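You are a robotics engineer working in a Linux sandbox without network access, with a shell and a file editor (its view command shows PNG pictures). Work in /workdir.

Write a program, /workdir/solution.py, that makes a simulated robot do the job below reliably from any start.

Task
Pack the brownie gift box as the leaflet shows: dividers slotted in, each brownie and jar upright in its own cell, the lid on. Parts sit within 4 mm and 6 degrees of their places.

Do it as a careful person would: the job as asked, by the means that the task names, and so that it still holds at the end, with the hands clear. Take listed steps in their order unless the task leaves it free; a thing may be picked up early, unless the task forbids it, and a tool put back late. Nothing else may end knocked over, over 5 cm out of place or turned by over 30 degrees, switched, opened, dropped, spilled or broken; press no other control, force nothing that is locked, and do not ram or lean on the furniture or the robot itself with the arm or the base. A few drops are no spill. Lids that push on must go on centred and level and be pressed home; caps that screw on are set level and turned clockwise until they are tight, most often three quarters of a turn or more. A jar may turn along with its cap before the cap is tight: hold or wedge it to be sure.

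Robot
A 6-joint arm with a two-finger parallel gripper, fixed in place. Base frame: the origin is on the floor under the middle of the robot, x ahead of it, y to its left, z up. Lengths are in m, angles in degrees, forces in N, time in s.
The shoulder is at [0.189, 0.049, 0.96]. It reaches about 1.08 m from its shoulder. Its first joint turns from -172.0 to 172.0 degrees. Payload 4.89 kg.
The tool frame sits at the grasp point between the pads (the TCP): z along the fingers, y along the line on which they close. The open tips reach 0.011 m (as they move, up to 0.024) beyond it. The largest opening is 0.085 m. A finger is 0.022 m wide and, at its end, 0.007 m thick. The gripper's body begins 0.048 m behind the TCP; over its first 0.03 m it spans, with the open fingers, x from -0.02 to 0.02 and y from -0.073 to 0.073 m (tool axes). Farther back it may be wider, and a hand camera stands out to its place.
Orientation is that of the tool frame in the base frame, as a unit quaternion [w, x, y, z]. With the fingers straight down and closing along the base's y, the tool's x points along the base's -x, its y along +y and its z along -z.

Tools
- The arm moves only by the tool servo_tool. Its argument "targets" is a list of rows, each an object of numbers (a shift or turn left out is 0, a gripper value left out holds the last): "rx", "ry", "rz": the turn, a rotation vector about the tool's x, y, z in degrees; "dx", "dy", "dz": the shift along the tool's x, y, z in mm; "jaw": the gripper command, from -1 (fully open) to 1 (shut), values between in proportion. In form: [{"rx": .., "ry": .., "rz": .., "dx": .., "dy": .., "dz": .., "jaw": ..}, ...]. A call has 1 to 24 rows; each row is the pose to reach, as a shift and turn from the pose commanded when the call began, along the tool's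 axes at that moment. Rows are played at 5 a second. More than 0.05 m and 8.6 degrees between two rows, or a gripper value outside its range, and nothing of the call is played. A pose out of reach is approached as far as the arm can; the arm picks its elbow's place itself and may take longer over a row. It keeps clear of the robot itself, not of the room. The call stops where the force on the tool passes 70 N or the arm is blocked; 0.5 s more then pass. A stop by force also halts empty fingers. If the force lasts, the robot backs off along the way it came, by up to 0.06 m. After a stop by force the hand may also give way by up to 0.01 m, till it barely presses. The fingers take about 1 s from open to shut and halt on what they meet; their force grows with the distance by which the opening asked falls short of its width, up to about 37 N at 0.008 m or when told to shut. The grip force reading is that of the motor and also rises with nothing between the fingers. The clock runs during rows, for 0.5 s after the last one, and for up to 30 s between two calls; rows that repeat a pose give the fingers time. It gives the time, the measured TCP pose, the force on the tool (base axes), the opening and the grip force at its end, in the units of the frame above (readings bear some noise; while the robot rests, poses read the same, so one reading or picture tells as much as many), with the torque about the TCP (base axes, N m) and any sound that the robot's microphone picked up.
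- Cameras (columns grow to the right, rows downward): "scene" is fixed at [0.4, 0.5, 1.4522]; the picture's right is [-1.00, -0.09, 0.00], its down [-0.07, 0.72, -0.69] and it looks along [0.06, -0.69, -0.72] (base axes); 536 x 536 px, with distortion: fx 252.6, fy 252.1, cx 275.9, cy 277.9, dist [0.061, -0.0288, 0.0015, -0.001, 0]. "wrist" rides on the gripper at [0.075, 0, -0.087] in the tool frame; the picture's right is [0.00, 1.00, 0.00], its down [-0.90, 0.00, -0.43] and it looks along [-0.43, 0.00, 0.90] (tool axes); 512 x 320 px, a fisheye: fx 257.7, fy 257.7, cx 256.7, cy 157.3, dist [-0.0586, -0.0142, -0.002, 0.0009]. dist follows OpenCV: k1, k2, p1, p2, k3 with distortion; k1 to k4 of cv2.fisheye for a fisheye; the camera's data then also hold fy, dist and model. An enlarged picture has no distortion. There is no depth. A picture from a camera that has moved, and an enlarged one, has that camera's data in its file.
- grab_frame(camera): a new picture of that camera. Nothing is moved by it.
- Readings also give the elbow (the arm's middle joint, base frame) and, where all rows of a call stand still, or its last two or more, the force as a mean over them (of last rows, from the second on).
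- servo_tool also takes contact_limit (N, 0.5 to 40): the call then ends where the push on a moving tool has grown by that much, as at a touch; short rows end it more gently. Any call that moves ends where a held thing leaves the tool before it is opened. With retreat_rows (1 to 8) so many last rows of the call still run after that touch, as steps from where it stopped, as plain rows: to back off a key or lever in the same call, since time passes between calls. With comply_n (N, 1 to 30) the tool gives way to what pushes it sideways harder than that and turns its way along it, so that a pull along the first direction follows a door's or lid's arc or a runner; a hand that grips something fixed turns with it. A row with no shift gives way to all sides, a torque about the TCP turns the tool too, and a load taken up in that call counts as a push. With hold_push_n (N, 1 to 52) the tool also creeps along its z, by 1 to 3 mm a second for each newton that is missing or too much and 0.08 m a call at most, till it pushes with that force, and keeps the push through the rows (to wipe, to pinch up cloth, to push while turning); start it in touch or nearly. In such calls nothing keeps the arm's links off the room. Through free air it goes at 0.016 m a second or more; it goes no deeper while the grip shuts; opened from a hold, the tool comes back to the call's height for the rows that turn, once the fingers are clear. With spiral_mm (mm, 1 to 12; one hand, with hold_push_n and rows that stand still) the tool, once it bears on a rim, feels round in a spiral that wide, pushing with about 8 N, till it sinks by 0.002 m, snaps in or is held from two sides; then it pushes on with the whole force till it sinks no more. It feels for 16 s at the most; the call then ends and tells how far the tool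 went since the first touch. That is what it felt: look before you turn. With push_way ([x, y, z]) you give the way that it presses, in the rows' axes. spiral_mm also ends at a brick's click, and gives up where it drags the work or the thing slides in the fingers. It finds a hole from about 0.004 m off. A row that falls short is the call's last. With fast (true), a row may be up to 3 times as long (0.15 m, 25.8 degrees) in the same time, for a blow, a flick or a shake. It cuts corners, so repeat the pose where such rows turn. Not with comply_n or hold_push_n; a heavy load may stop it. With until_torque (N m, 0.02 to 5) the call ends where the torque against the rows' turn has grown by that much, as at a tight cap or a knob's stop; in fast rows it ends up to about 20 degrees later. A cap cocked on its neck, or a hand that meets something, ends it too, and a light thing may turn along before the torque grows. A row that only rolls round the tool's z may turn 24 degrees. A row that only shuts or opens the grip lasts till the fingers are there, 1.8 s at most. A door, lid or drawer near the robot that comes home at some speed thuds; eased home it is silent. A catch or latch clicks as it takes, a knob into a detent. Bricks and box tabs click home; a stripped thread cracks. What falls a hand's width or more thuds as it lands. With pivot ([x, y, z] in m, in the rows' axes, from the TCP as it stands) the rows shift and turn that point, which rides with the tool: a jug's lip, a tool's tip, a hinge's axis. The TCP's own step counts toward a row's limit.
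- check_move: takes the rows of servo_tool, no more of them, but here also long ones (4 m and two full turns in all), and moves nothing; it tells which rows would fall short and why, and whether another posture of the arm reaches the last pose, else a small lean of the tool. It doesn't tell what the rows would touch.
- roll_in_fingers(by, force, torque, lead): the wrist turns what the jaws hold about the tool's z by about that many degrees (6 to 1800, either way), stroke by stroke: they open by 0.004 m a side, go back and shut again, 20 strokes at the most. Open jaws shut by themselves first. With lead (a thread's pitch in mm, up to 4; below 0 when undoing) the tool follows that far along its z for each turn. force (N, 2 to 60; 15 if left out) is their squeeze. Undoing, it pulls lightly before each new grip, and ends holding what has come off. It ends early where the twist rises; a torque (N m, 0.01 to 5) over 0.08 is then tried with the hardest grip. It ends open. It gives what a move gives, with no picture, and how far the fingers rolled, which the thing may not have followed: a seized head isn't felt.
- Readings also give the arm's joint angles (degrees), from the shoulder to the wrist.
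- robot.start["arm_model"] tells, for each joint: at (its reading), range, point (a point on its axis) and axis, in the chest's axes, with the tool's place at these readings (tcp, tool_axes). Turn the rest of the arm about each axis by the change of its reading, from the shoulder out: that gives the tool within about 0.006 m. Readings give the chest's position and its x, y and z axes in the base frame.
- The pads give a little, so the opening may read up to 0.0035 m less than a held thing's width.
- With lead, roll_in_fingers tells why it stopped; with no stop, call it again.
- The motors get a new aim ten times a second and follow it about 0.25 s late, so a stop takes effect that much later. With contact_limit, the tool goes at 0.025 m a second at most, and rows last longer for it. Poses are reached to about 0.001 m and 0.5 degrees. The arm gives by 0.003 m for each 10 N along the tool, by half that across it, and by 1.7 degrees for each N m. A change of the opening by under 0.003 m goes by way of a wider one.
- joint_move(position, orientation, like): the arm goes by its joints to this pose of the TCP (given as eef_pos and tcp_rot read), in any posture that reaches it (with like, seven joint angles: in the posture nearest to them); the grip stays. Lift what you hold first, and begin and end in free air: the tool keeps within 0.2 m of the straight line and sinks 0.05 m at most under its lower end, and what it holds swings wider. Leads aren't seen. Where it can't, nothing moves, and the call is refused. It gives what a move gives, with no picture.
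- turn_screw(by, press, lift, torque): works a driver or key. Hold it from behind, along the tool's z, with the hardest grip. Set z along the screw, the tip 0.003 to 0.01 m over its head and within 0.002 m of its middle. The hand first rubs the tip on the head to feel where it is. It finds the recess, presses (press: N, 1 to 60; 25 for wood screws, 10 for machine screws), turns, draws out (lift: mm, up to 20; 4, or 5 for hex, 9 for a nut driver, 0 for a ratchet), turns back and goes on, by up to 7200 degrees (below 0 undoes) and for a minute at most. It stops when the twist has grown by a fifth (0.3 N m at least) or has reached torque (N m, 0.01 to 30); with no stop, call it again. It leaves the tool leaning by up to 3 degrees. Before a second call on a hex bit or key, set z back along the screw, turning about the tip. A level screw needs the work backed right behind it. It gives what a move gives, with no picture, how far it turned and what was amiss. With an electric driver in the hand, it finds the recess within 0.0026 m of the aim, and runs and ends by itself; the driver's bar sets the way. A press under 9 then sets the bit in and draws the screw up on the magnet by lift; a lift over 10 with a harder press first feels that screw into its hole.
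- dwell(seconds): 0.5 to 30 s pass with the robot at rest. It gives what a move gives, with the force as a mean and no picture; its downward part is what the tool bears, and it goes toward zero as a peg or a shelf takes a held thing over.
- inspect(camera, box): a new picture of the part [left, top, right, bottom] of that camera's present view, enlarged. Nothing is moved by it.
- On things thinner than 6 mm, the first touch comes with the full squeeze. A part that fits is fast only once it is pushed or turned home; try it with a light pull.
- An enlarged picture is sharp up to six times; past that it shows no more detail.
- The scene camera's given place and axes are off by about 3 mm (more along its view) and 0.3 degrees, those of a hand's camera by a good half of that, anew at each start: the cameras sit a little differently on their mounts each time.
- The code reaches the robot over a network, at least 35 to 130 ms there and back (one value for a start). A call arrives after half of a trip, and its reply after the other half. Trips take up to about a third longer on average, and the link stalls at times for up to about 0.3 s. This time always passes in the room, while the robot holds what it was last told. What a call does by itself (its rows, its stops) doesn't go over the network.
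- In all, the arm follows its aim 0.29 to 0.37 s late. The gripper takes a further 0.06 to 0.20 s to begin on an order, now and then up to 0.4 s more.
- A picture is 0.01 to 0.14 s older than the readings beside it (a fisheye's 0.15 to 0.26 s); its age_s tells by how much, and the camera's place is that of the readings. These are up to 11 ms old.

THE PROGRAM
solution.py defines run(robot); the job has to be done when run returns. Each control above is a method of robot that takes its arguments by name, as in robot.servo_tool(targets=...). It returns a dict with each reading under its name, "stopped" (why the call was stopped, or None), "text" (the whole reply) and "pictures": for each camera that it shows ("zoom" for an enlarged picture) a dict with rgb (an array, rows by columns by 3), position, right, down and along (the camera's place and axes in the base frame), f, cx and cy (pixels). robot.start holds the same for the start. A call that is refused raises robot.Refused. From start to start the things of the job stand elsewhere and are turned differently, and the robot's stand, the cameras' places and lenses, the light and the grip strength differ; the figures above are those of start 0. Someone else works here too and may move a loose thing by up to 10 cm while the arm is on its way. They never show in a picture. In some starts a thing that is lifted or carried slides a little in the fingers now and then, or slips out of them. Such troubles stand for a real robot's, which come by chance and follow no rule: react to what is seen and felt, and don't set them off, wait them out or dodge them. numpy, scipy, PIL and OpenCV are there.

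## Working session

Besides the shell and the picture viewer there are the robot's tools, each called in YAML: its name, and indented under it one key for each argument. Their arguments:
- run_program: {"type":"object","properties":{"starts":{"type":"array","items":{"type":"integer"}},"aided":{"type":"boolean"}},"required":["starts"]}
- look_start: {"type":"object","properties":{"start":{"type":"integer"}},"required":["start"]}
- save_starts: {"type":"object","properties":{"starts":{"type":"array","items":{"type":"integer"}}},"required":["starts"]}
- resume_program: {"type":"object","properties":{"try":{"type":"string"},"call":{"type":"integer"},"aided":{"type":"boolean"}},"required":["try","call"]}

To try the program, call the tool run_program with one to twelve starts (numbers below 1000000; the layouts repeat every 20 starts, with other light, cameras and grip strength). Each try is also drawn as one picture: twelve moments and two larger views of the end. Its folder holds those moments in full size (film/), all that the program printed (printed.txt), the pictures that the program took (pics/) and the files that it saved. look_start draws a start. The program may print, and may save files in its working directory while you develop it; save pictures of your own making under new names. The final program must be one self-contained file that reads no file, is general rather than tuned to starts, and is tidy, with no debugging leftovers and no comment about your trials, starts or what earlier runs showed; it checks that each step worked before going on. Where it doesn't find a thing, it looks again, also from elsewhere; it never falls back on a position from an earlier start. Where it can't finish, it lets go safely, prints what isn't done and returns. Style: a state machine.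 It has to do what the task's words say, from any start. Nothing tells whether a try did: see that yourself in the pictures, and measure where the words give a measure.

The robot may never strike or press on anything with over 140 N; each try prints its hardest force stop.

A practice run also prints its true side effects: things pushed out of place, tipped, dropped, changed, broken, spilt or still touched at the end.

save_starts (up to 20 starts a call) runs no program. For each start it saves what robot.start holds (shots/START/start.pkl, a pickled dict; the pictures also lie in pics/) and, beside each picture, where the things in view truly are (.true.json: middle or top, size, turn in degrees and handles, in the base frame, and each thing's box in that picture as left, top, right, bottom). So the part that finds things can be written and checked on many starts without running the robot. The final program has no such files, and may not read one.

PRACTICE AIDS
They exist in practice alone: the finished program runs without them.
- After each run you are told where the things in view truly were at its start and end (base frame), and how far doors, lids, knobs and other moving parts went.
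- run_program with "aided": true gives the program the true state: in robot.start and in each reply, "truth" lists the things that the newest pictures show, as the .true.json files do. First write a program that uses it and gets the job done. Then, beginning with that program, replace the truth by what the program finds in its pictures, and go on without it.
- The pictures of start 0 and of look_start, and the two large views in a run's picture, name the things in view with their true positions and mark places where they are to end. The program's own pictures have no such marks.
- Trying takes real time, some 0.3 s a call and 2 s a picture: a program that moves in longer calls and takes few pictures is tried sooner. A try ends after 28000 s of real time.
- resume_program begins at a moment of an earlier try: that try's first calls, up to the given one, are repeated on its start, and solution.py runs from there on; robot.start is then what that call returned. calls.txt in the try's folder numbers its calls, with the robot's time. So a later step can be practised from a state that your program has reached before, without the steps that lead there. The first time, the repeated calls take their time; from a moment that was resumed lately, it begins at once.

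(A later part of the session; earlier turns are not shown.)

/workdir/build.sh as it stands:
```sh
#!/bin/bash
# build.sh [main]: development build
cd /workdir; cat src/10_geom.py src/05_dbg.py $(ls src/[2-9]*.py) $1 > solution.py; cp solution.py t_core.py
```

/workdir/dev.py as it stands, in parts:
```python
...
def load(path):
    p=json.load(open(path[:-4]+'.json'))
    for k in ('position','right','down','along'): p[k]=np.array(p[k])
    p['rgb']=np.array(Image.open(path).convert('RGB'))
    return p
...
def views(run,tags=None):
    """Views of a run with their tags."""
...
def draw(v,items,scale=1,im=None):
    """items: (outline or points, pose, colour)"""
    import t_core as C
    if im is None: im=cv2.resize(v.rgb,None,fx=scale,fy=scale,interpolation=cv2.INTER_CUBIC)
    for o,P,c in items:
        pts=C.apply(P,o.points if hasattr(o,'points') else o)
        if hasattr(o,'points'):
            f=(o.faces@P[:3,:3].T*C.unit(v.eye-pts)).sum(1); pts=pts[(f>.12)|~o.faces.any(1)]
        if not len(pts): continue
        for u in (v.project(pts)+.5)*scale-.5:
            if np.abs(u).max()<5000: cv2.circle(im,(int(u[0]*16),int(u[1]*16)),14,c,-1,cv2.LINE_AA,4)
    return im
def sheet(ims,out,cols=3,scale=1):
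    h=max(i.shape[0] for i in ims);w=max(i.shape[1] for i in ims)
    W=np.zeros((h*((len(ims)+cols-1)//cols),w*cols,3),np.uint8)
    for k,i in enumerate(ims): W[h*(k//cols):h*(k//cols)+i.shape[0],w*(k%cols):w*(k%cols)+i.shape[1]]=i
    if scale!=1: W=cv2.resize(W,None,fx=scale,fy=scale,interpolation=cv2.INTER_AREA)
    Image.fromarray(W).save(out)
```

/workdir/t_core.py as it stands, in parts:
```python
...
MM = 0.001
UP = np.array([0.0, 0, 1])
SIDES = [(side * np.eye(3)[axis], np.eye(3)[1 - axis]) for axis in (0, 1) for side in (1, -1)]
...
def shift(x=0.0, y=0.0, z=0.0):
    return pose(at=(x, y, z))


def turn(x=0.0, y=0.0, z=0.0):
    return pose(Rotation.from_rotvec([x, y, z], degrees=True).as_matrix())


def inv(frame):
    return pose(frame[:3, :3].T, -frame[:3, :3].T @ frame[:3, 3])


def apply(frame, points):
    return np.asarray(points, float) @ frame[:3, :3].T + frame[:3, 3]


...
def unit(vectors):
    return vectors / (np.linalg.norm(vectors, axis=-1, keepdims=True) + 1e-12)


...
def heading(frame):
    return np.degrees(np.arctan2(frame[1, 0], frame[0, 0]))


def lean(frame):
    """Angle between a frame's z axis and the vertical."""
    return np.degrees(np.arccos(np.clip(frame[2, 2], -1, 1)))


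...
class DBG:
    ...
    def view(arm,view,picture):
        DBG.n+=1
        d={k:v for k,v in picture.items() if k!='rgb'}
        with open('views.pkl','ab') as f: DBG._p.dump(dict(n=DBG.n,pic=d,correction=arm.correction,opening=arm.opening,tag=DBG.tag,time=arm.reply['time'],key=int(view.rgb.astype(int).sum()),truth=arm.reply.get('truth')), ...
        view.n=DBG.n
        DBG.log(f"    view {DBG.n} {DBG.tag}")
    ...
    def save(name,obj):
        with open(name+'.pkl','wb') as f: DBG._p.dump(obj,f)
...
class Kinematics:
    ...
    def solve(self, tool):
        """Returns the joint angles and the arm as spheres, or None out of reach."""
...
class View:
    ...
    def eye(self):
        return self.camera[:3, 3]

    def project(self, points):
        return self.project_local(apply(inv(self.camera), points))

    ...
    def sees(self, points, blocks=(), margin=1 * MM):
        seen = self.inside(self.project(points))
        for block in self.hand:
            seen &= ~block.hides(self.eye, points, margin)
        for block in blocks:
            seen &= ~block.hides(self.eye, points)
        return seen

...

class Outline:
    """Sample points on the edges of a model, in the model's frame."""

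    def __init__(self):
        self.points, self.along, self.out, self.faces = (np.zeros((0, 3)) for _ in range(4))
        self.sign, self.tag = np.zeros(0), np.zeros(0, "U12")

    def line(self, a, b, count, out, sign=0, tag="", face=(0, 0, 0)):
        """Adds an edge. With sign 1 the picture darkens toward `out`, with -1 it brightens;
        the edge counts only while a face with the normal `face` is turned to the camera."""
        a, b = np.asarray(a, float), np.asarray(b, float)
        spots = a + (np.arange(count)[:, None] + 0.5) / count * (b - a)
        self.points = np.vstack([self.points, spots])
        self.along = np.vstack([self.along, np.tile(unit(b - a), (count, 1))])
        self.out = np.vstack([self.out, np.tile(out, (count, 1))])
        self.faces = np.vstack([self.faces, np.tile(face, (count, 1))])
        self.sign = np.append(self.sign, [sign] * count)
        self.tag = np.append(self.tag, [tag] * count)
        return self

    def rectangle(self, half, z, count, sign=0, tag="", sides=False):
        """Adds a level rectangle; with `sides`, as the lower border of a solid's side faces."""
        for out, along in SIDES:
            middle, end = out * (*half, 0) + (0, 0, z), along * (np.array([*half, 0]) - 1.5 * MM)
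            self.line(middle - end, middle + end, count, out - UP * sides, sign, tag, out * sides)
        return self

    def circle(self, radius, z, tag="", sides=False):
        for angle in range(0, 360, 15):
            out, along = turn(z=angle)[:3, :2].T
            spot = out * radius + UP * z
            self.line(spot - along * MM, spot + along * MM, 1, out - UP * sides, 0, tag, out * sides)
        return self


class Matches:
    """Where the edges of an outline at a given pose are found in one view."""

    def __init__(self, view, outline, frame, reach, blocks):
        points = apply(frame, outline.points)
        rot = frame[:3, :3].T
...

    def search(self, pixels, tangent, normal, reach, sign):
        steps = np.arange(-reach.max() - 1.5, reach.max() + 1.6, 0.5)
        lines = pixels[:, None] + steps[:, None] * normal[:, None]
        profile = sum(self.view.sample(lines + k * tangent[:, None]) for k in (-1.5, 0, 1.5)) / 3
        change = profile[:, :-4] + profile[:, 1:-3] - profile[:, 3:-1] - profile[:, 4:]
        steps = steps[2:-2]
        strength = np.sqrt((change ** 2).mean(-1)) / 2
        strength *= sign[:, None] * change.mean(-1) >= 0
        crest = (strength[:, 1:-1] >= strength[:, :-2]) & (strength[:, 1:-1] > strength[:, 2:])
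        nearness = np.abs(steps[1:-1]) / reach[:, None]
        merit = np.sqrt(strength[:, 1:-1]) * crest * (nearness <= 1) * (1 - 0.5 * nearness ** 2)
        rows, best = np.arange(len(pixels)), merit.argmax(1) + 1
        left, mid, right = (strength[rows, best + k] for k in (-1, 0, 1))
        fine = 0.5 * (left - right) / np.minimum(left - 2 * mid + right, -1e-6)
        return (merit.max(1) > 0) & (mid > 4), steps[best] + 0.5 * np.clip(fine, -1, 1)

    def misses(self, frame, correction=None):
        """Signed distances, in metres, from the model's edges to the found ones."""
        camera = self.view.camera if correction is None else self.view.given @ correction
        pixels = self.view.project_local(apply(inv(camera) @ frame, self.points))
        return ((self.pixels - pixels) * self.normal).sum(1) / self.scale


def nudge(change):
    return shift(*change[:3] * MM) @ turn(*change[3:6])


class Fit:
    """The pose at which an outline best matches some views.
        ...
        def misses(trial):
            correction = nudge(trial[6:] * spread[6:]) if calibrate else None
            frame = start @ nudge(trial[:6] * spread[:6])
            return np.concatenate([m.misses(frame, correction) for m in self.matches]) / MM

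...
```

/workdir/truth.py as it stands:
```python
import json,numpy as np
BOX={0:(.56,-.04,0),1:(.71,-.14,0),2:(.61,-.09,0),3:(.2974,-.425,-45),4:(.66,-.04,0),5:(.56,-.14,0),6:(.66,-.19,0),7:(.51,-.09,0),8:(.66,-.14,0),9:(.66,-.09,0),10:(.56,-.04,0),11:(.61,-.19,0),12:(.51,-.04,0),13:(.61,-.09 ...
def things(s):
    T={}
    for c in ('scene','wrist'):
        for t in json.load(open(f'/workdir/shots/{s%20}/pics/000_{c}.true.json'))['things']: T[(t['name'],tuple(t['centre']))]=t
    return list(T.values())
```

View /workdir/v/a.png

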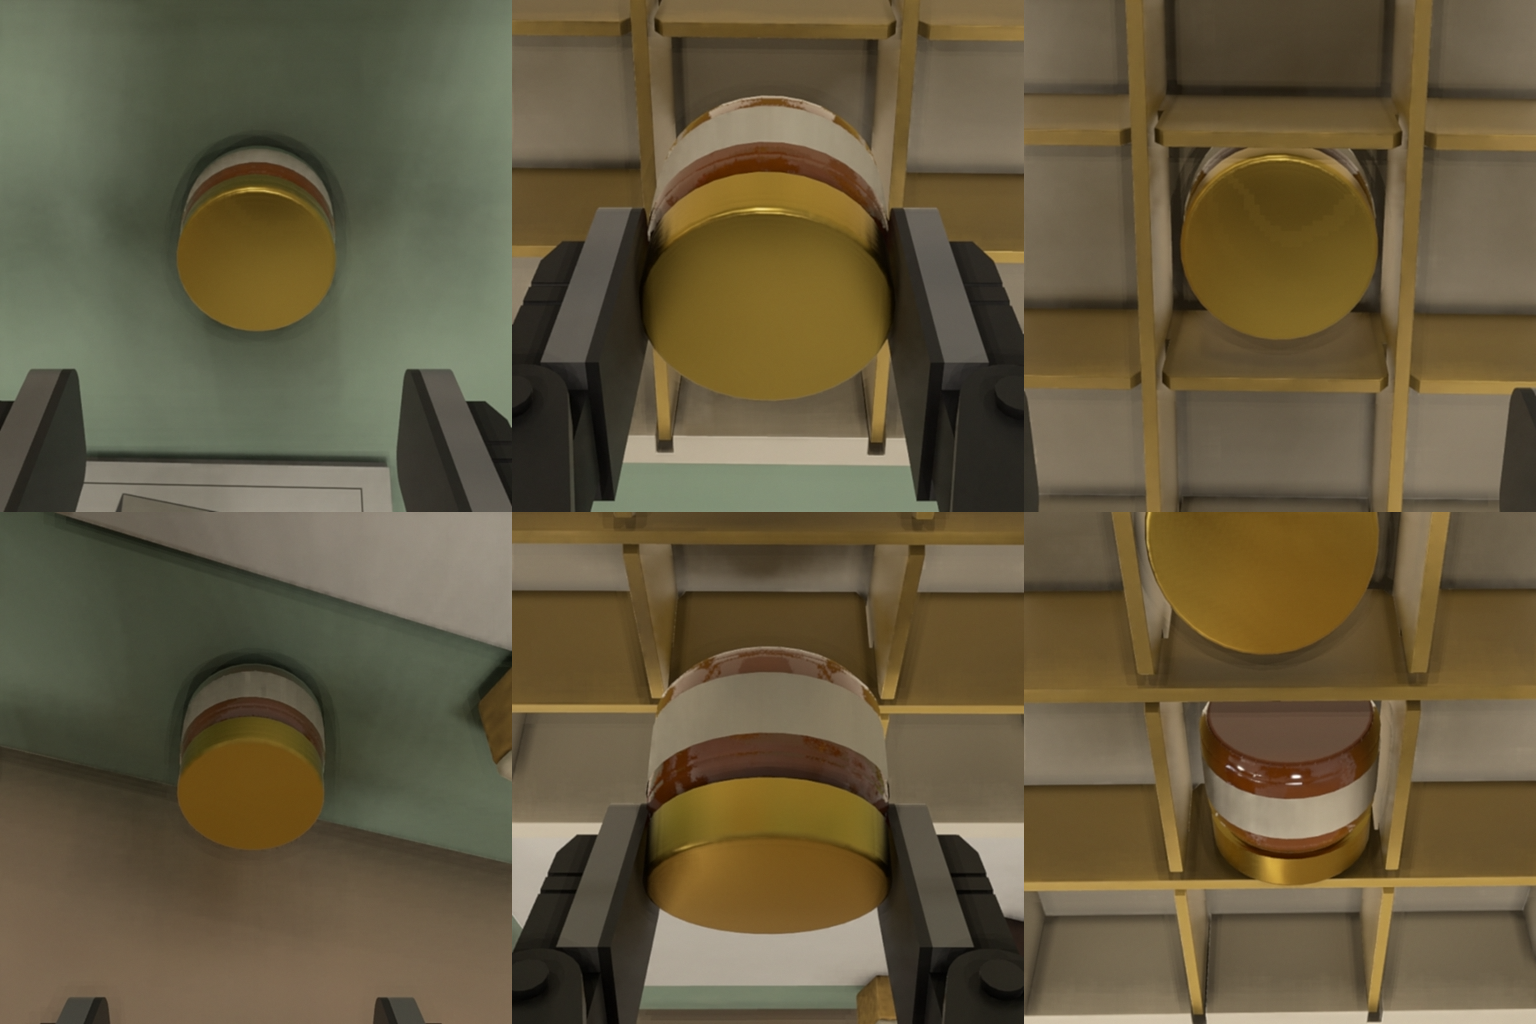

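View /workdir/v/b.png

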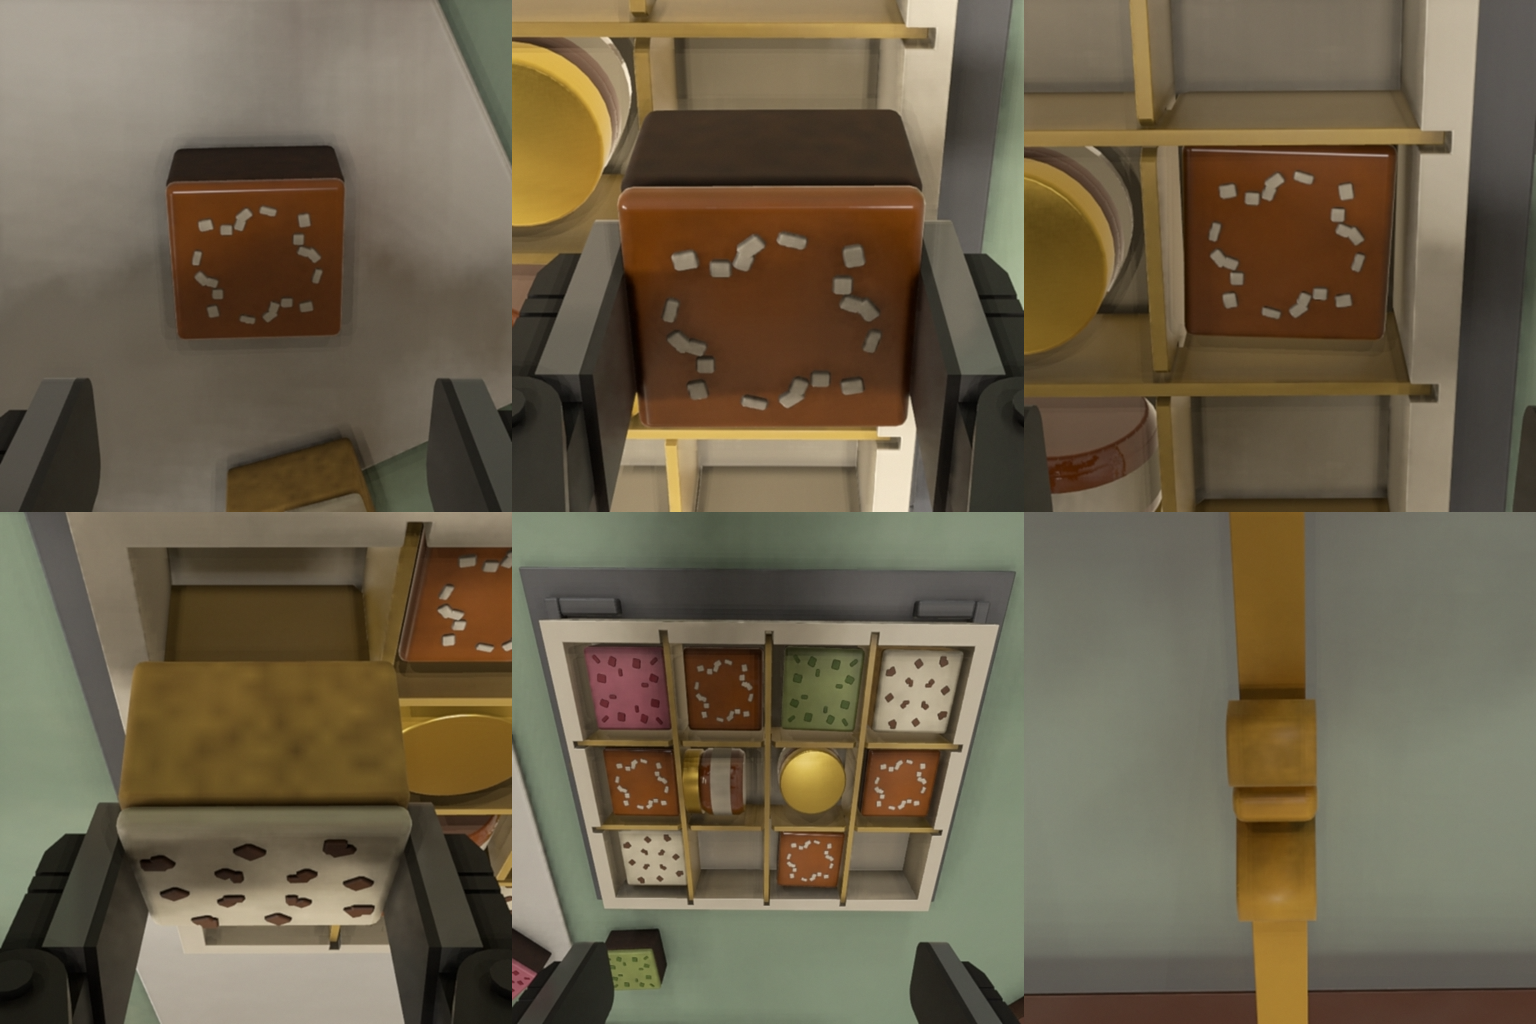

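```bash
cd /workdir && python -c "
import truth,collections,numpy as np
S=collections.defaultdict(list)
for s in range(20):
    for t in truth.things(s): S[t['name']].append((tuple(t['size']),round(t['centre'][2],4)))
for k,v in S.items(): print(k,len(v),collections.Counter(a for a,b in v).most_common(3),sorted(collections.Counter(b for a,b in v).items()))
print(truth.things(13)[0])
"; python -c "
import dev,cv2
V=dev.views('/workdir/runs/010_start13',[12,13,43,15])
dev.sheet([cv2.resize(v.rgb[y:y+330,100:430],None,fx=2.2,fy=2.2,interpolation=cv2.INTER_CUBIC) for v,y in zip(V,(110,150,100,130))],'/workdir/v/a.png',2)
"
```

```text
long gold divider 40 [((0.206, 0.003, 0.035), 40)] [(0.762, 40)]
short gold divider 60 [((0.156, 0.003, 0.035), 60)] [(0.762, 60)]
toffee sauce jar 40 [((0.039, 0.039, 0.034), 40)] [(0.757, 23), (0.76, 2), (0.761, 2), (0.762, 2), (0.763, 11)]
toffee brownie 79 [((0.041, 0.041, 0.03), 79)] [(0.755, 43), (0.757, 2), (0.758, 4), (0.759, 3), (0.76, 3), (0.761, 24)]
pistachio brownie 40 [((0.041, 0.041, 0.03), 40)] [(0.755, 18), (0.757, 3), (0.758, 2), (0.76, 6), (0.761, 11)]
raspberry brownie 40 [((0.041, 0.041, 0.03), 40)] [(0.755, 18), (0.757, 1), (0.759, 1), (0.76, 1), (0.761, 19)]
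blondie 21 [((0.041, 0.041, 0.03), 21)] [(0.755, 11), (0.758, 1), (0.759, 1), (0.761, 8)]
{'name': 'long gold divider', 'centre': [0.522, 0.231, 0.762], 'size': [0.206, 0.003, 0.035], 'yaw': -4.0, 'tilt': 0, 'foot_top_z': [0.745, 0.78], 'box': [255, 108, 265, 219]}
```

View /workdir/v/a.png

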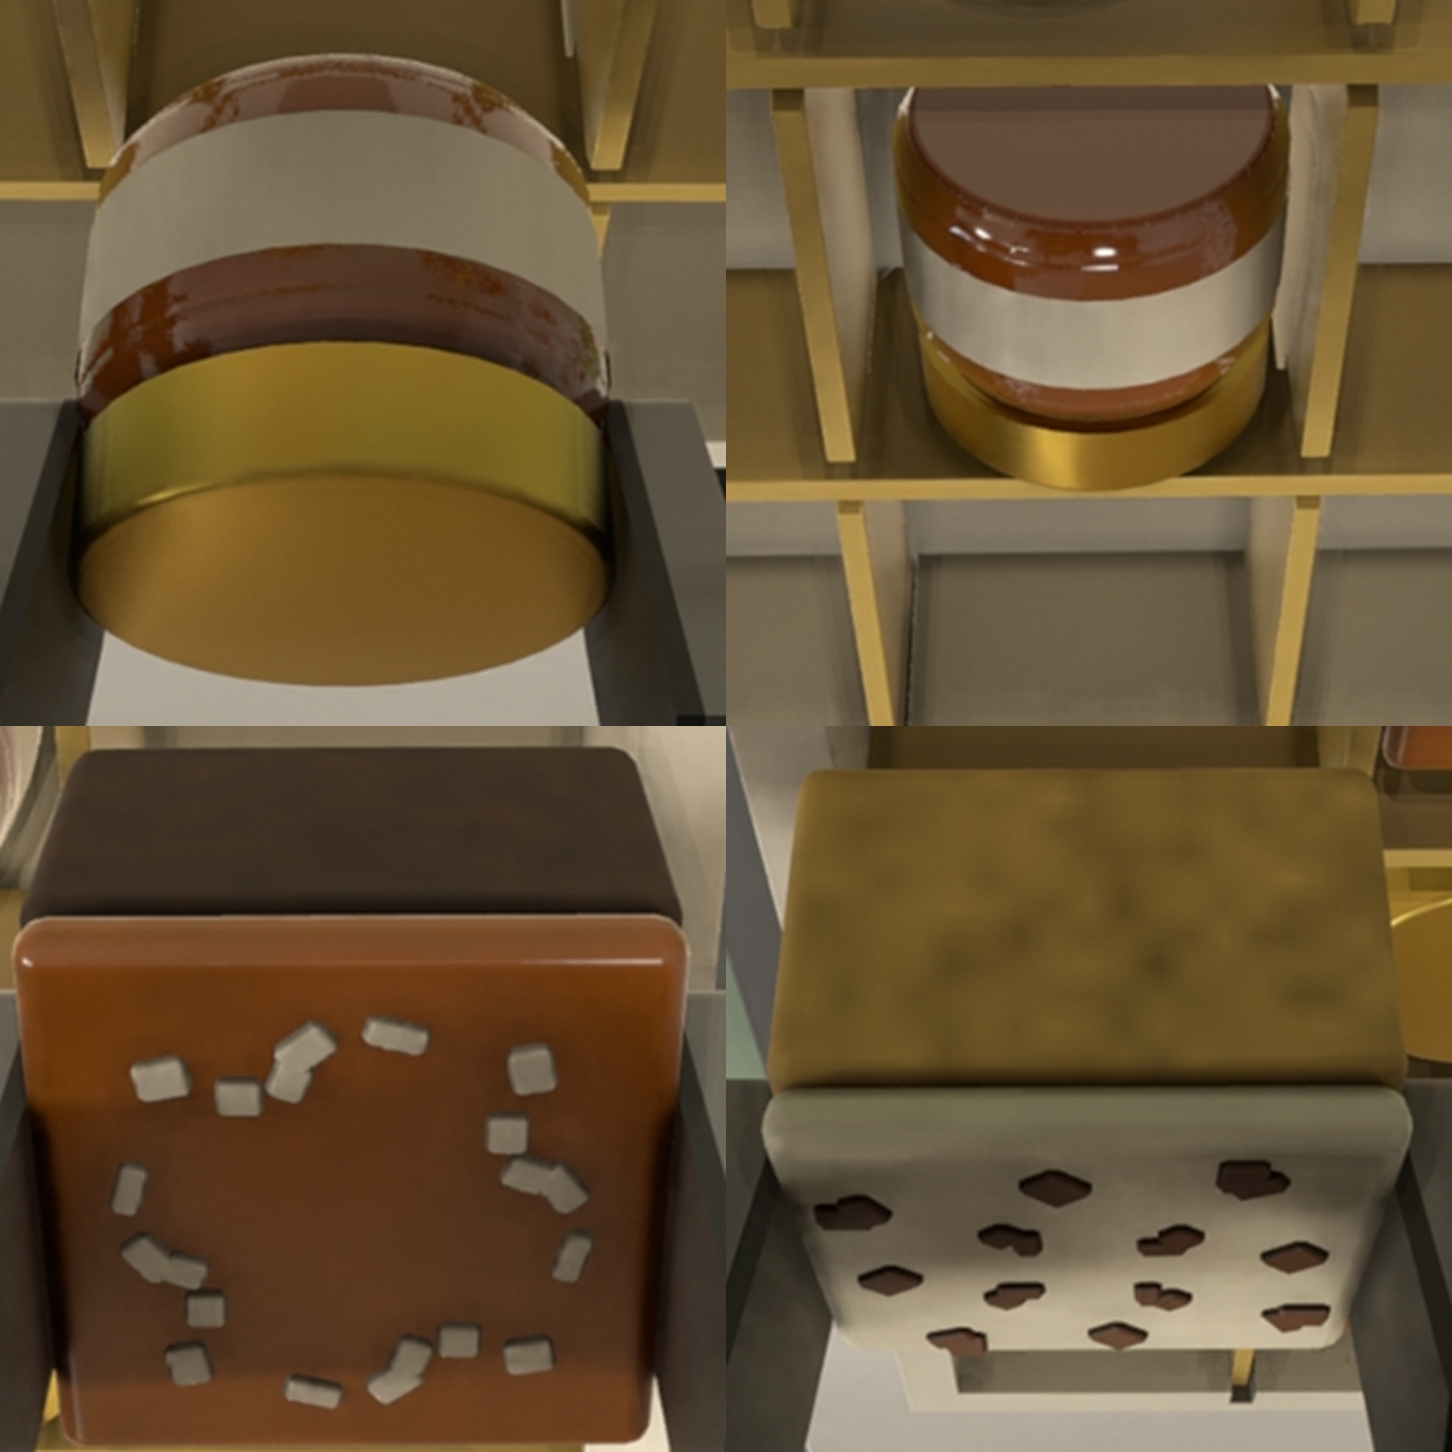

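```bash
cd /workdir && python - <<'E'
import re
s=open('src/40_fit.py').read()
a=s.index('class Outline:'); b=s.index('    def search(')
new='''class Outline:
    """Sample points on the edges of a model, in the model's frame."""

    def __init__(self):
        self.points, self.along, self.out, self.faces, self.backs = (np.zeros((0, 3)) for _ in range(5))
        self.sign, self.radius, self.tag = np.zeros(0), np.zeros(0), np.zeros(0, "U12")

    def line(self, a, b, count, out, sign=0, tag="", face=(0, 0, 0), back=(0, 0, 0), radius=0.0):
        """Adds an edge. With sign 1 the picture darkens toward `out`, with -1 it brightens.
        It counts only while `face` is turned to the camera and `back` away from it.
        A rounded edge is seen `radius` outside of the line from a to b."""
        a, b = np.asarray(a, float), np.asarray(b, float)
        self.points = np.vstack([self.points, a + (np.arange(count)[:, None] + 0.5) / count * (b - a)])
        for name, value in dict(along=unit(b - a), out=out, faces=face, backs=back).items():
            setattr(self, name, np.vstack([getattr(self, name), np.tile(value, (count, 1))]))
        for name, value in dict(sign=sign, radius=radius, tag=tag).items():
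            setattr(self, name, np.append(getattr(self, name), [value] * count))
        return self

    def rectangle(self, half, z, count, sign=0, tag=""):
        for out, along in SIDES:
            middle, end = out * (*half, 0) + (0, 0, z), along * (np.array([*half, 0]) - 1.5 * MM)
            self.line(middle - end, middle + end, count, out, sign, tag)
        return self

    def silhouette(self, a, b, count, normals, radius, tag):
        """Adds the edge between two faces, for the views in which it bounds the solid."""
        for face, back in (normals, normals[::-1]):
            self.line(a, b, count, face + back, 0, tag, face, back, radius)

    def slab(self, half, top, foot, radius, tags):
        """Adds a box with rounded edges; `tags` name its upper, upright and lower edges."""
        core = np.array([*half, 0]) - radius * np.array([1, 1, 0])
        high, low = (top - radius) * UP, (foot + radius) * UP
        for out, along in SIDES:
            middle, end = out * core, along * (core - MM)
            for tag, level, normal in ((tags[0], high, UP), (tags[2], low, -UP)):
                if tag:
                    self.silhouette(middle + level - end, middle + level + end, 8, (out, normal), radius, tag)
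            if tags[1]:
                side = np.cross(UP, out)
                corner = (out + side) * core
                self.silhouette(corner + high, corner + low, 4, (out, side), radius, tags[1])
        return self

    def ring(self, reach, z, tag, normal=None, radius=0.0):
        """Adds a circle about z: a border drawn on a round side, or its edge with an end face."""
        for angle in range(0, 360, 15):
            out, along = turn(z=angle)[:3, :2].T
            if normal is None:
                spot = out * reach + UP * z
                self.line(spot - along * MM, spot + along * MM, 1, UP, 0, tag, out)
            else:
                spot = out * (reach - radius) + UP * z - normal * radius
                self.silhouette(spot - along * MM, spot + along * MM, 1, (out, normal), radius, tag)
        return self

    def turned_to(self, eye):
        """Which points count from this place of the camera."""
        ray = unit(eye - self.points)
        return (((self.faces * ray).sum(1) > 0.08) | ~self.faces.any(1)) & ((self.backs * ray).sum(1) <= 0.08)


class Matches:
    """Where the edges of an outline at a given pose are found in one view."""

    def __init__(self, view, outline, frame, reach, blocks):
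        points = apply(frame, outline.points)
        rot = frame[:3, :3].T
        index = np.flatnonzero(outline.turned_to(apply(inv(frame), view.eye)))
        index = index[view.sees(points[index] + (outline.radius[:, None] * unit(outline.out))[index] @ rot, blocks)]
        self.view, self.outline, self.seen = view, outline, index
        points = points[index]
        pixels = view.project(points)
        tangent = unit(view.project(points + MM * outline.along[index] @ rot) - pixels)
        normal = tangent[:, ::-1] * [1, -1]
        outward = ((view.project(points + MM * outline.out[index] @ rot) - pixels) * normal).sum(1)
        normal *= np.where(outward < 0, -1, 1)[:, None]
        scale = view.focal[0] / apply(inv(view.camera), points)[:, 2]
        bulge = outline.radius[index] * scale
        found = np.zeros(len(index), bool)
        offset = np.zeros(len(index))
        if len(index):
            found, offset = self.search(pixels + bulge[:, None] * normal, tangent, normal,
                                        np.maximum(reach * scale, 2.0), outline.sign[index])
        self.index, self.points = index[found], outline.points[index[found]]
        self.normal, self.scale = normal[found], scale[found]
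        self.pixels = (pixels + offset[:, None] * normal)[found]

'''
s=s[:a]+new+s[b:]
open('src/40_fit.py','w').write(s)
s=open('dev.py').read()
s=s.replace("f=(o.faces@P[:3,:3].T*C.unit(v.eye-pts)).sum(1); pts=pts[(f>.12)|~o.faces.any(1)]",
"""ray=C.unit(v.eye-pts); n=C.unit(np.cross(ray,o.along@P[:3,:3].T)); n*=np.sign((n*(o.out@P[:3,:3].T)).sum(1))[:,None]
            pts=(pts+n*o.radius[:,None])[o.turned_to(C.apply(C.inv(P),v.eye))]""")
open('dev.py','w').write(s)
E
./build.sh
cat > t_shape.py <<'E'
import sys,pickle,glob,numpy as np,dev
from t_core import *
np.set_printoptions(suppress=True,precision=2)
run='runs/010_start13'
V={v.n:v for v in dev.views(run)}
def brownie(p):
    a,r,t,b,rb,h=p*MM
    o=Outline().slab((a,a),0,-t,r,('top','','top'))
    return o.slab((b,b),-t,-h,rb,('','foot','foot'))
def jar(p):
    c,rc,hc,R,l1,l2,rf=p*MM
    return Outline().ring(c,0,'top',UP,rc).ring(c,-hc,'side',-UP).ring(R,-l1,'side').ring(R,-l2,'side').ring(R,-34*MM,'foot',-UP,rf)
which=sys.argv[1]
model,p=(jar,np.array([18.7,.8,8,19.6,16.5,27,3.])) if which=='jar' else (brownie,np.array([20.5,1.5,3.5,20.3,2,30]))
sig=np.array([1,.5,1,.3,2,2,1]) if which=='jar' else np.array([.5,1,1,.5,1,.3]); p0=p.copy()
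H=.034 if which=='jar' else .030
obs=[]
for f in glob.glob(run+'/pre*.pkl')+glob.glob(run+'/hand*.pkl'):
    n=int(''.join(c for c in f.split('/')[-1] if c.isdigit())); kind,st,fit=pickle.load(open(f,'rb'))
    if (kind=='jar')!=(which=='jar') or n in (28,34): continue
    if 'pre' in f.split('/')[-1]:
        k=Fit([V[n]],model(p),fit,(5,5,5,8,8,5),(4,2.5,1.5,1)).pose
        z=(k[2,3]-H-.74)*1000
        flat=lean(k)<4 and (abs(z)<2.5 or abs(z-6)<2.5)
        print(n,kind,round(z,1),round(lean(k),1),flat)
        if flat: obs.append([n,shift(k[0,3],k[1,3],.74+H+(.006 if z>3 else 0))@turn(z=heading(k)),np.array([5,5,.05,.05,.05,5])])
        else: obs.append([n,k,np.array([5,5,5,8,8,5.])])
    else: obs.append([n,fit,np.array([5,5,5,8,8,5.])])
for it,reach in enumerate((2.5,2,1.5,1,1,.7,.7)):
    N=np.diag(1/sig**2); g=(p-p0)/sig**2; allr=[]
    for o in obs:
        n,P,sp=o; f=Fit([V[n]],model(p),P,sp,(reach,reach)); o[1]=P=f.pose
        m=Matches(V[n],model(p),P,reach*MM,()); r0=m.misses(P)/MM; w=1/(1+(r0/(.3*reach))**2)**2/(.3*reach)**2
        base=model(p); J=[]
        for e in np.eye(len(p)):
            q=model(p+.01*e); m.points=q.points[m.index]; J.append(((m.misses(P)-(q.radius-base.radius)[m.index])/MM-r0)/.01)
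        m.points=base.points[m.index]
        K=np.array([(m.misses(P@nudge(.01*e))/MM-r0)/.01 for e in np.eye(6)]).T; J=np.array(J).T
        A=np.linalg.inv(K.T*w@K+np.diag(1/sp**2)); B=J.T*w@K
        N+=J.T*w@J-B@A@B.T; g+=J.T*w@r0-B@A@(K.T*w@r0); allr+=list(r0)
    p=p-np.linalg.solve(N,g); print(p,np.median(np.abs(allr)).round(3),np.sqrt(np.diag(np.linalg.inv(N))))
obs.sort(key=lambda o:o[0])
dev.sheet([dev.draw(V[n],[(model(p),P,(0,255,255))],1) for n,P,_ in obs[:6]],'v/a.png',3 if len(obs)>4 else 2)
for n,P,_ in obs: print(n,V[n].tag,round(lean(P),1),round((P[2,3]-H-.74)*1000,1),end=' | ')
E
python t_shape.py brownie; cp v/a.png v/b.png; python t_shape.py jar
```

```text
42 blondie 0.9 8.0 False
14 toffee 1.3 1.6 True
23 toffee -4.1 1.2 False
30 pistachio -3.3 1.3 False
20 toffee -4.3 1.0 False
17 toffee -3.7 0.9 False
33 raspberry 2.8 0.6 False
24 toffee -6.8 6.4 False
36 raspberry -3.4 0.3 False
39 blondie 3.2 0.4 False
27 pistachio -3.0 1.1 False
[20.59  1.85  4.06 20.69  2.25 29.84] 0.08 [0.12 0.49 0.68 0.16 0.73 0.27]
[20.65  1.86  4.14 20.76  2.14 29.83] 0.038 [0.1  0.45 0.63 0.14 0.67 0.26]
[20.68  1.83  4.2  20.77  2.06 29.82] 0.039 [0.08 0.42 0.58 0.12 0.61 0.26]
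[20.68  1.82  4.28 20.76  1.99 29.82] 0.035 [0.06 0.37 0.52 0.1  0.5  0.25]
[20.68  1.8   4.3  20.75  1.96 29.82] 0.035 [0.06 0.37 0.52 0.1  0.5  0.25]
[20.67  1.79  4.37 20.73  1.85 29.82] 0.028 [0.05 0.34 0.47 0.08 0.41 0.24]
[20.66  1.76  4.38 20.72  1.82 29.81] 0.027 [0.05 0.34 0.47 0.08 0.41 0.24]
14 presweet 0.0 0.0 | 15 sweetinhand 0.8 66.9 | 17 presweet 0.2 -5.2 | 18 sweetinhand 0.7 66.9 | 20 presweet 0.2 -5.6 | 21 sweetinhand 0.4 65.7 | 23 presweet 0.4 -5.6 | 24 presweet 6.5 -8.9 | 25 sweetinhand 0.7 65.0 | 27 presweet 0.1 -4.2 | 30 presweet 0.1 -4.2 | 31 sweetinhand 0.5 67.1 | 33 presweet 0.4 1.1 | 36 presweet 0.2 -5.2 | 37 sweetinhand 0.1 67.7 | 39 presweet 0.0 1.7 | 40 sweetinhand 0.8 66.3 | 42 presweet 8.5 0.1 | 43 sweetinhand 2.2 66.2 | 8 jar 2.5 2.0 True
11 jar 0.8 2.6 True
[18.96  0.77  8.58 19.62 15.98 27.24  3.6 ] 0.208 [0.18 0.46 0.68 0.19 0.62 0.58 0.68]
[19.01  0.82  8.64 19.63 15.87 27.14  3.91] 0.079 [0.14 0.45 0.54 0.16 0.51 0.51 0.62]
[19.01  0.82  8.65 19.65 15.83 27.07  4.03] 0.053 [0.12 0.43 0.46 0.13 0.44 0.44 0.55]
[18.99  0.77  8.67 19.65 15.8  27.01  4.11] 0.043 [0.09 0.4  0.37 0.1  0.37 0.38 0.47]
[18.99  0.77  8.68 19.66 15.8  27.01  4.12] 0.043 [0.09 0.4  0.37 0.1  0.37 0.38 0.47]
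[18.99  0.75  8.68 19.66 15.79 26.98  4.15] 0.039 [0.07 0.38 0.32 0.08 0.33 0.33 0.41]
[18.99  0.75  8.68 19.66 15.79 26.98  4.16] 0.039 [0.07 0.38 0.32 0.08 0.33 0.33 0.41]
8 presweet 0.0 0.0 | 9 sweetinhand 4.8 59.6 | 11 presweet 0.0 -0.0 | 12 sweetinhand 0.4 64.0 | 
```

```bash
cd /workdir && sed -i 's/z=(k\[2,3\]-H-.74)\*1000/z=(k[2,3]-H-.74)*1000+(0 if which=="jar" else 3.8)/; s/np.array(\[.5,1,1,.5,1,.3\])/np.array([1,1,1,1,1,.5])/' t_shape.py && python t_shape.py brownie | tail -4; python -c "
import truth
for t in truth.things(13): print(t['name'],t['centre'],t['tilt'],end=' | ')"
```

```text
[20.17  2.33  4.83 20.16  1.9  29.22] 0.04 [0.06 0.43 0.57 0.1  0.48 0.33]
[20.2   2.53  5.03 20.11  1.62 29.26] 0.032 [0.05 0.4  0.54 0.08 0.38 0.31]
[20.23  2.63  5.11 20.08  1.47 29.27] 0.03 [0.05 0.4  0.53 0.08 0.38 0.31]
14 presweet 0.0 6.0 | 15 sweetinhand 0.8 70.0 | 17 presweet 0.0 -0.0 | 18 sweetinhand 0.6 69.9 | 20 presweet 0.0 -0.0 | 21 sweetinhand 0.3 68.9 | 23 presweet 0.0 -0.0 | 24 presweet 6.6 -3.5 | 25 sweetinhand 0.6 68.1 | 27 presweet 0.0 0.0 | 30 presweet 0.0 0.0 | 31 sweetinhand 0.5 70.2 | 33 presweet 0.0 6.0 | 36 presweet 0.0 -0.0 | 37 sweetinhand 0.1 70.9 | 39 presweet 0.0 6.0 | 40 sweetinhand 0.8 69.0 | 42 presweet 8.5 4.0 | 43 sweetinhand 2.7 68.0 | long gold divider [0.522, 0.231, 0.762] 0 | long gold divider [0.52, 0.195, 0.762] 0 | short gold divider [0.517, 0.159, 0.762] 0 | short gold divider [0.515, 0.123, 0.762] 0 | short gold divider [0.512, 0.087, 0.762] 0 | toffee sauce jar [0.781, -0.061, 0.757] 0 | toffee sauce jar [0.607, -0.516, 0.757] 0 | toffee brownie [0.44, -0.473, 0.755] 0 | toffee brownie [0.449, -0.404, 0.755] 0 | toffee brownie [0.72, -0.382, 0.761] 0 | toffee brownie [0.443, -0.181, 0.755] 0 | pistachio brownie [0.449, -0.077,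 0.755] 0 | pistachio brownie [0.76, -0.194, 0.755] 0 | raspberry brownie [0.451, -0.286, 0.755] 0 | raspberry brownie [0.765, -0.294, 0.761] 0 | blondie [0.685, -0.474, 0.761] 0 | 
```

View /workdir/v/a.png

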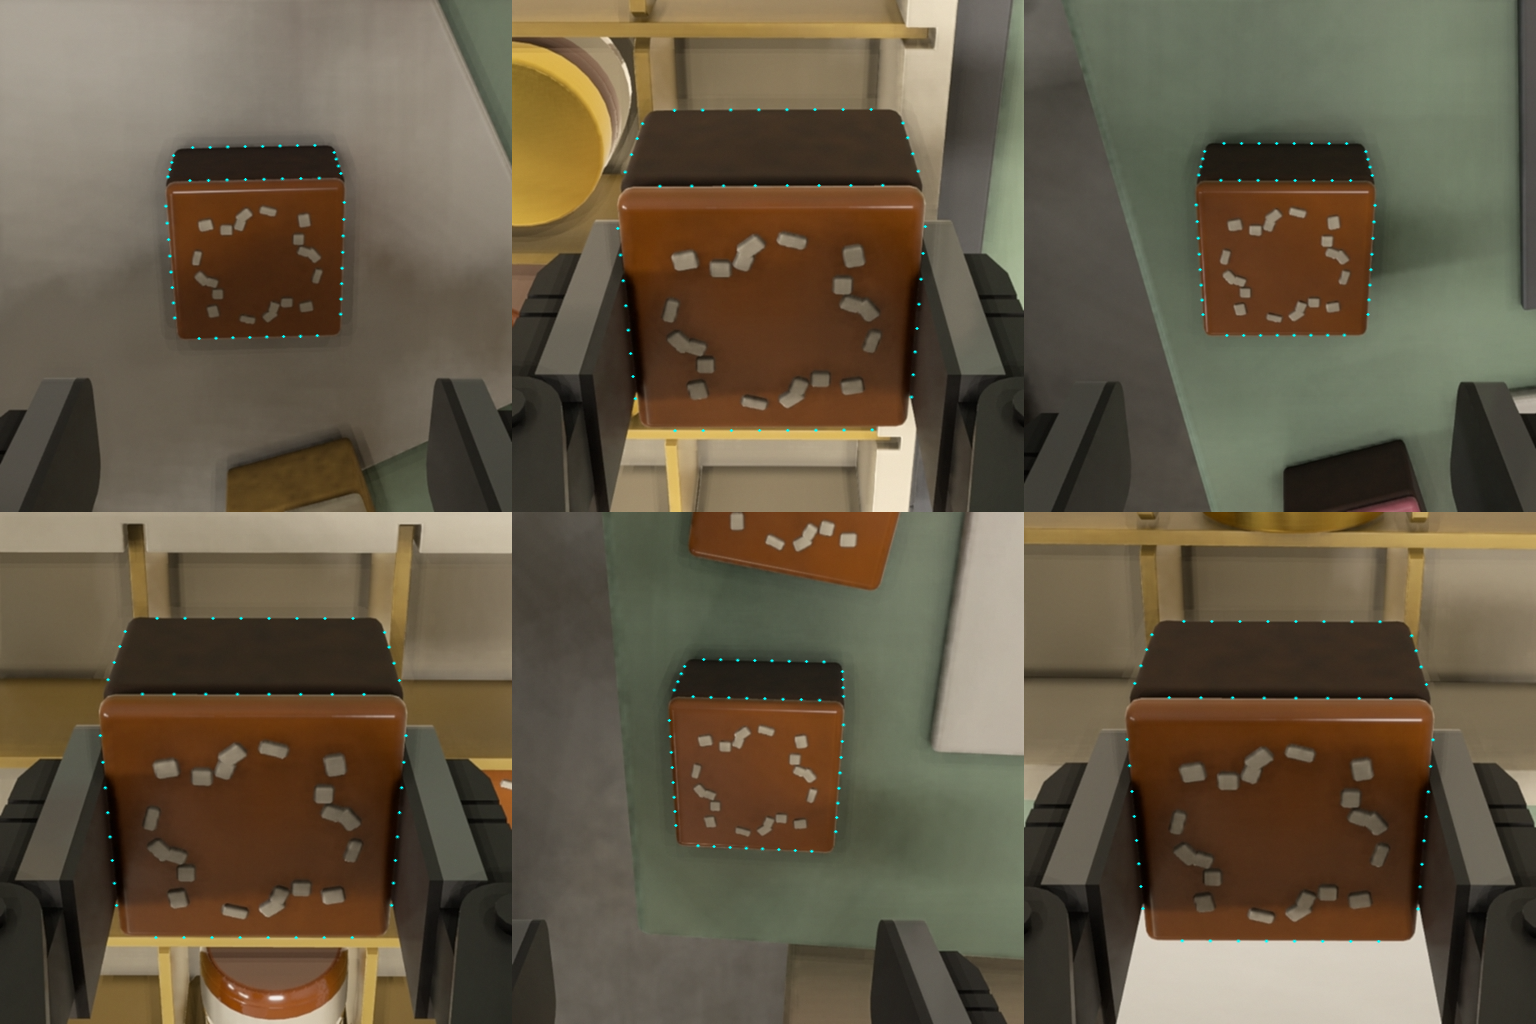

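```bash
cd /workdir && python - <<'E'
s=open('t_shape.py').read()
s=s.replace("a,r,t,b,rb,h=p*MM","a,r,t,b,rb,h,d=p*MM").replace("slab((a,a),0,-t,r,","slab((a,a),-d,-t,r,").replace("[20.5,1.5,3.5,20.3,2,30]","[20.1,1.5,3.5,20,1.5,30,0]").replace("np.array([1,1,1,1,1,.5])","np.array([1,.2,1,1,.5,.1,1])")
s=s.replace("in obs[:6]]","in obs if n in (24,42,43,25,8,9,11,12)]").replace("3 if len(obs)>4 else 2","4")
open('t_shape.py','w').write(s)
E
python t_shape.py brownie | tail -2; cp v/a.png v/b.png; python t_shape.py jar >/dev/null; python -c "
from PIL import Image
import numpy as np
Image.fromarray(np.vstack([np.array(Image.open('v/b.png')),np.array(Image.open('v/a.png'))])).resize((1600,800)).save('v/a.png')"
```

```text
[20.08  1.48  5.25 20.12  1.6  29.97  1.15] 0.028 [0.03 0.19 0.22 0.06 0.34 0.1  0.2 ]
14 presweet 0.0 6.0 | 15 sweetinhand 0.8 70.5 | 17 presweet 0.0 0.0 | 18 sweetinhand 0.5 70.5 | 20 presweet 0.0 -0.0 | 21 sweetinhand 0.3 69.4 | 23 presweet 0.0 0.0 | 24 presweet 6.7 -3.2 | 25 sweetinhand 0.5 68.6 | 27 presweet 0.0 6.0 | 30 presweet 0.0 1.4 | 31 sweetinhand 0.4 70.8 | 33 presweet 0.3 6.8 | 36 presweet 0.2 0.4 | 37 sweetinhand 0.0 71.4 | 39 presweet 0.1 7.2 | 40 sweetinhand 0.9 69.6 | 42 presweet 8.6 4.8 | 43 sweetinhand 2.2 68.7 | 
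```

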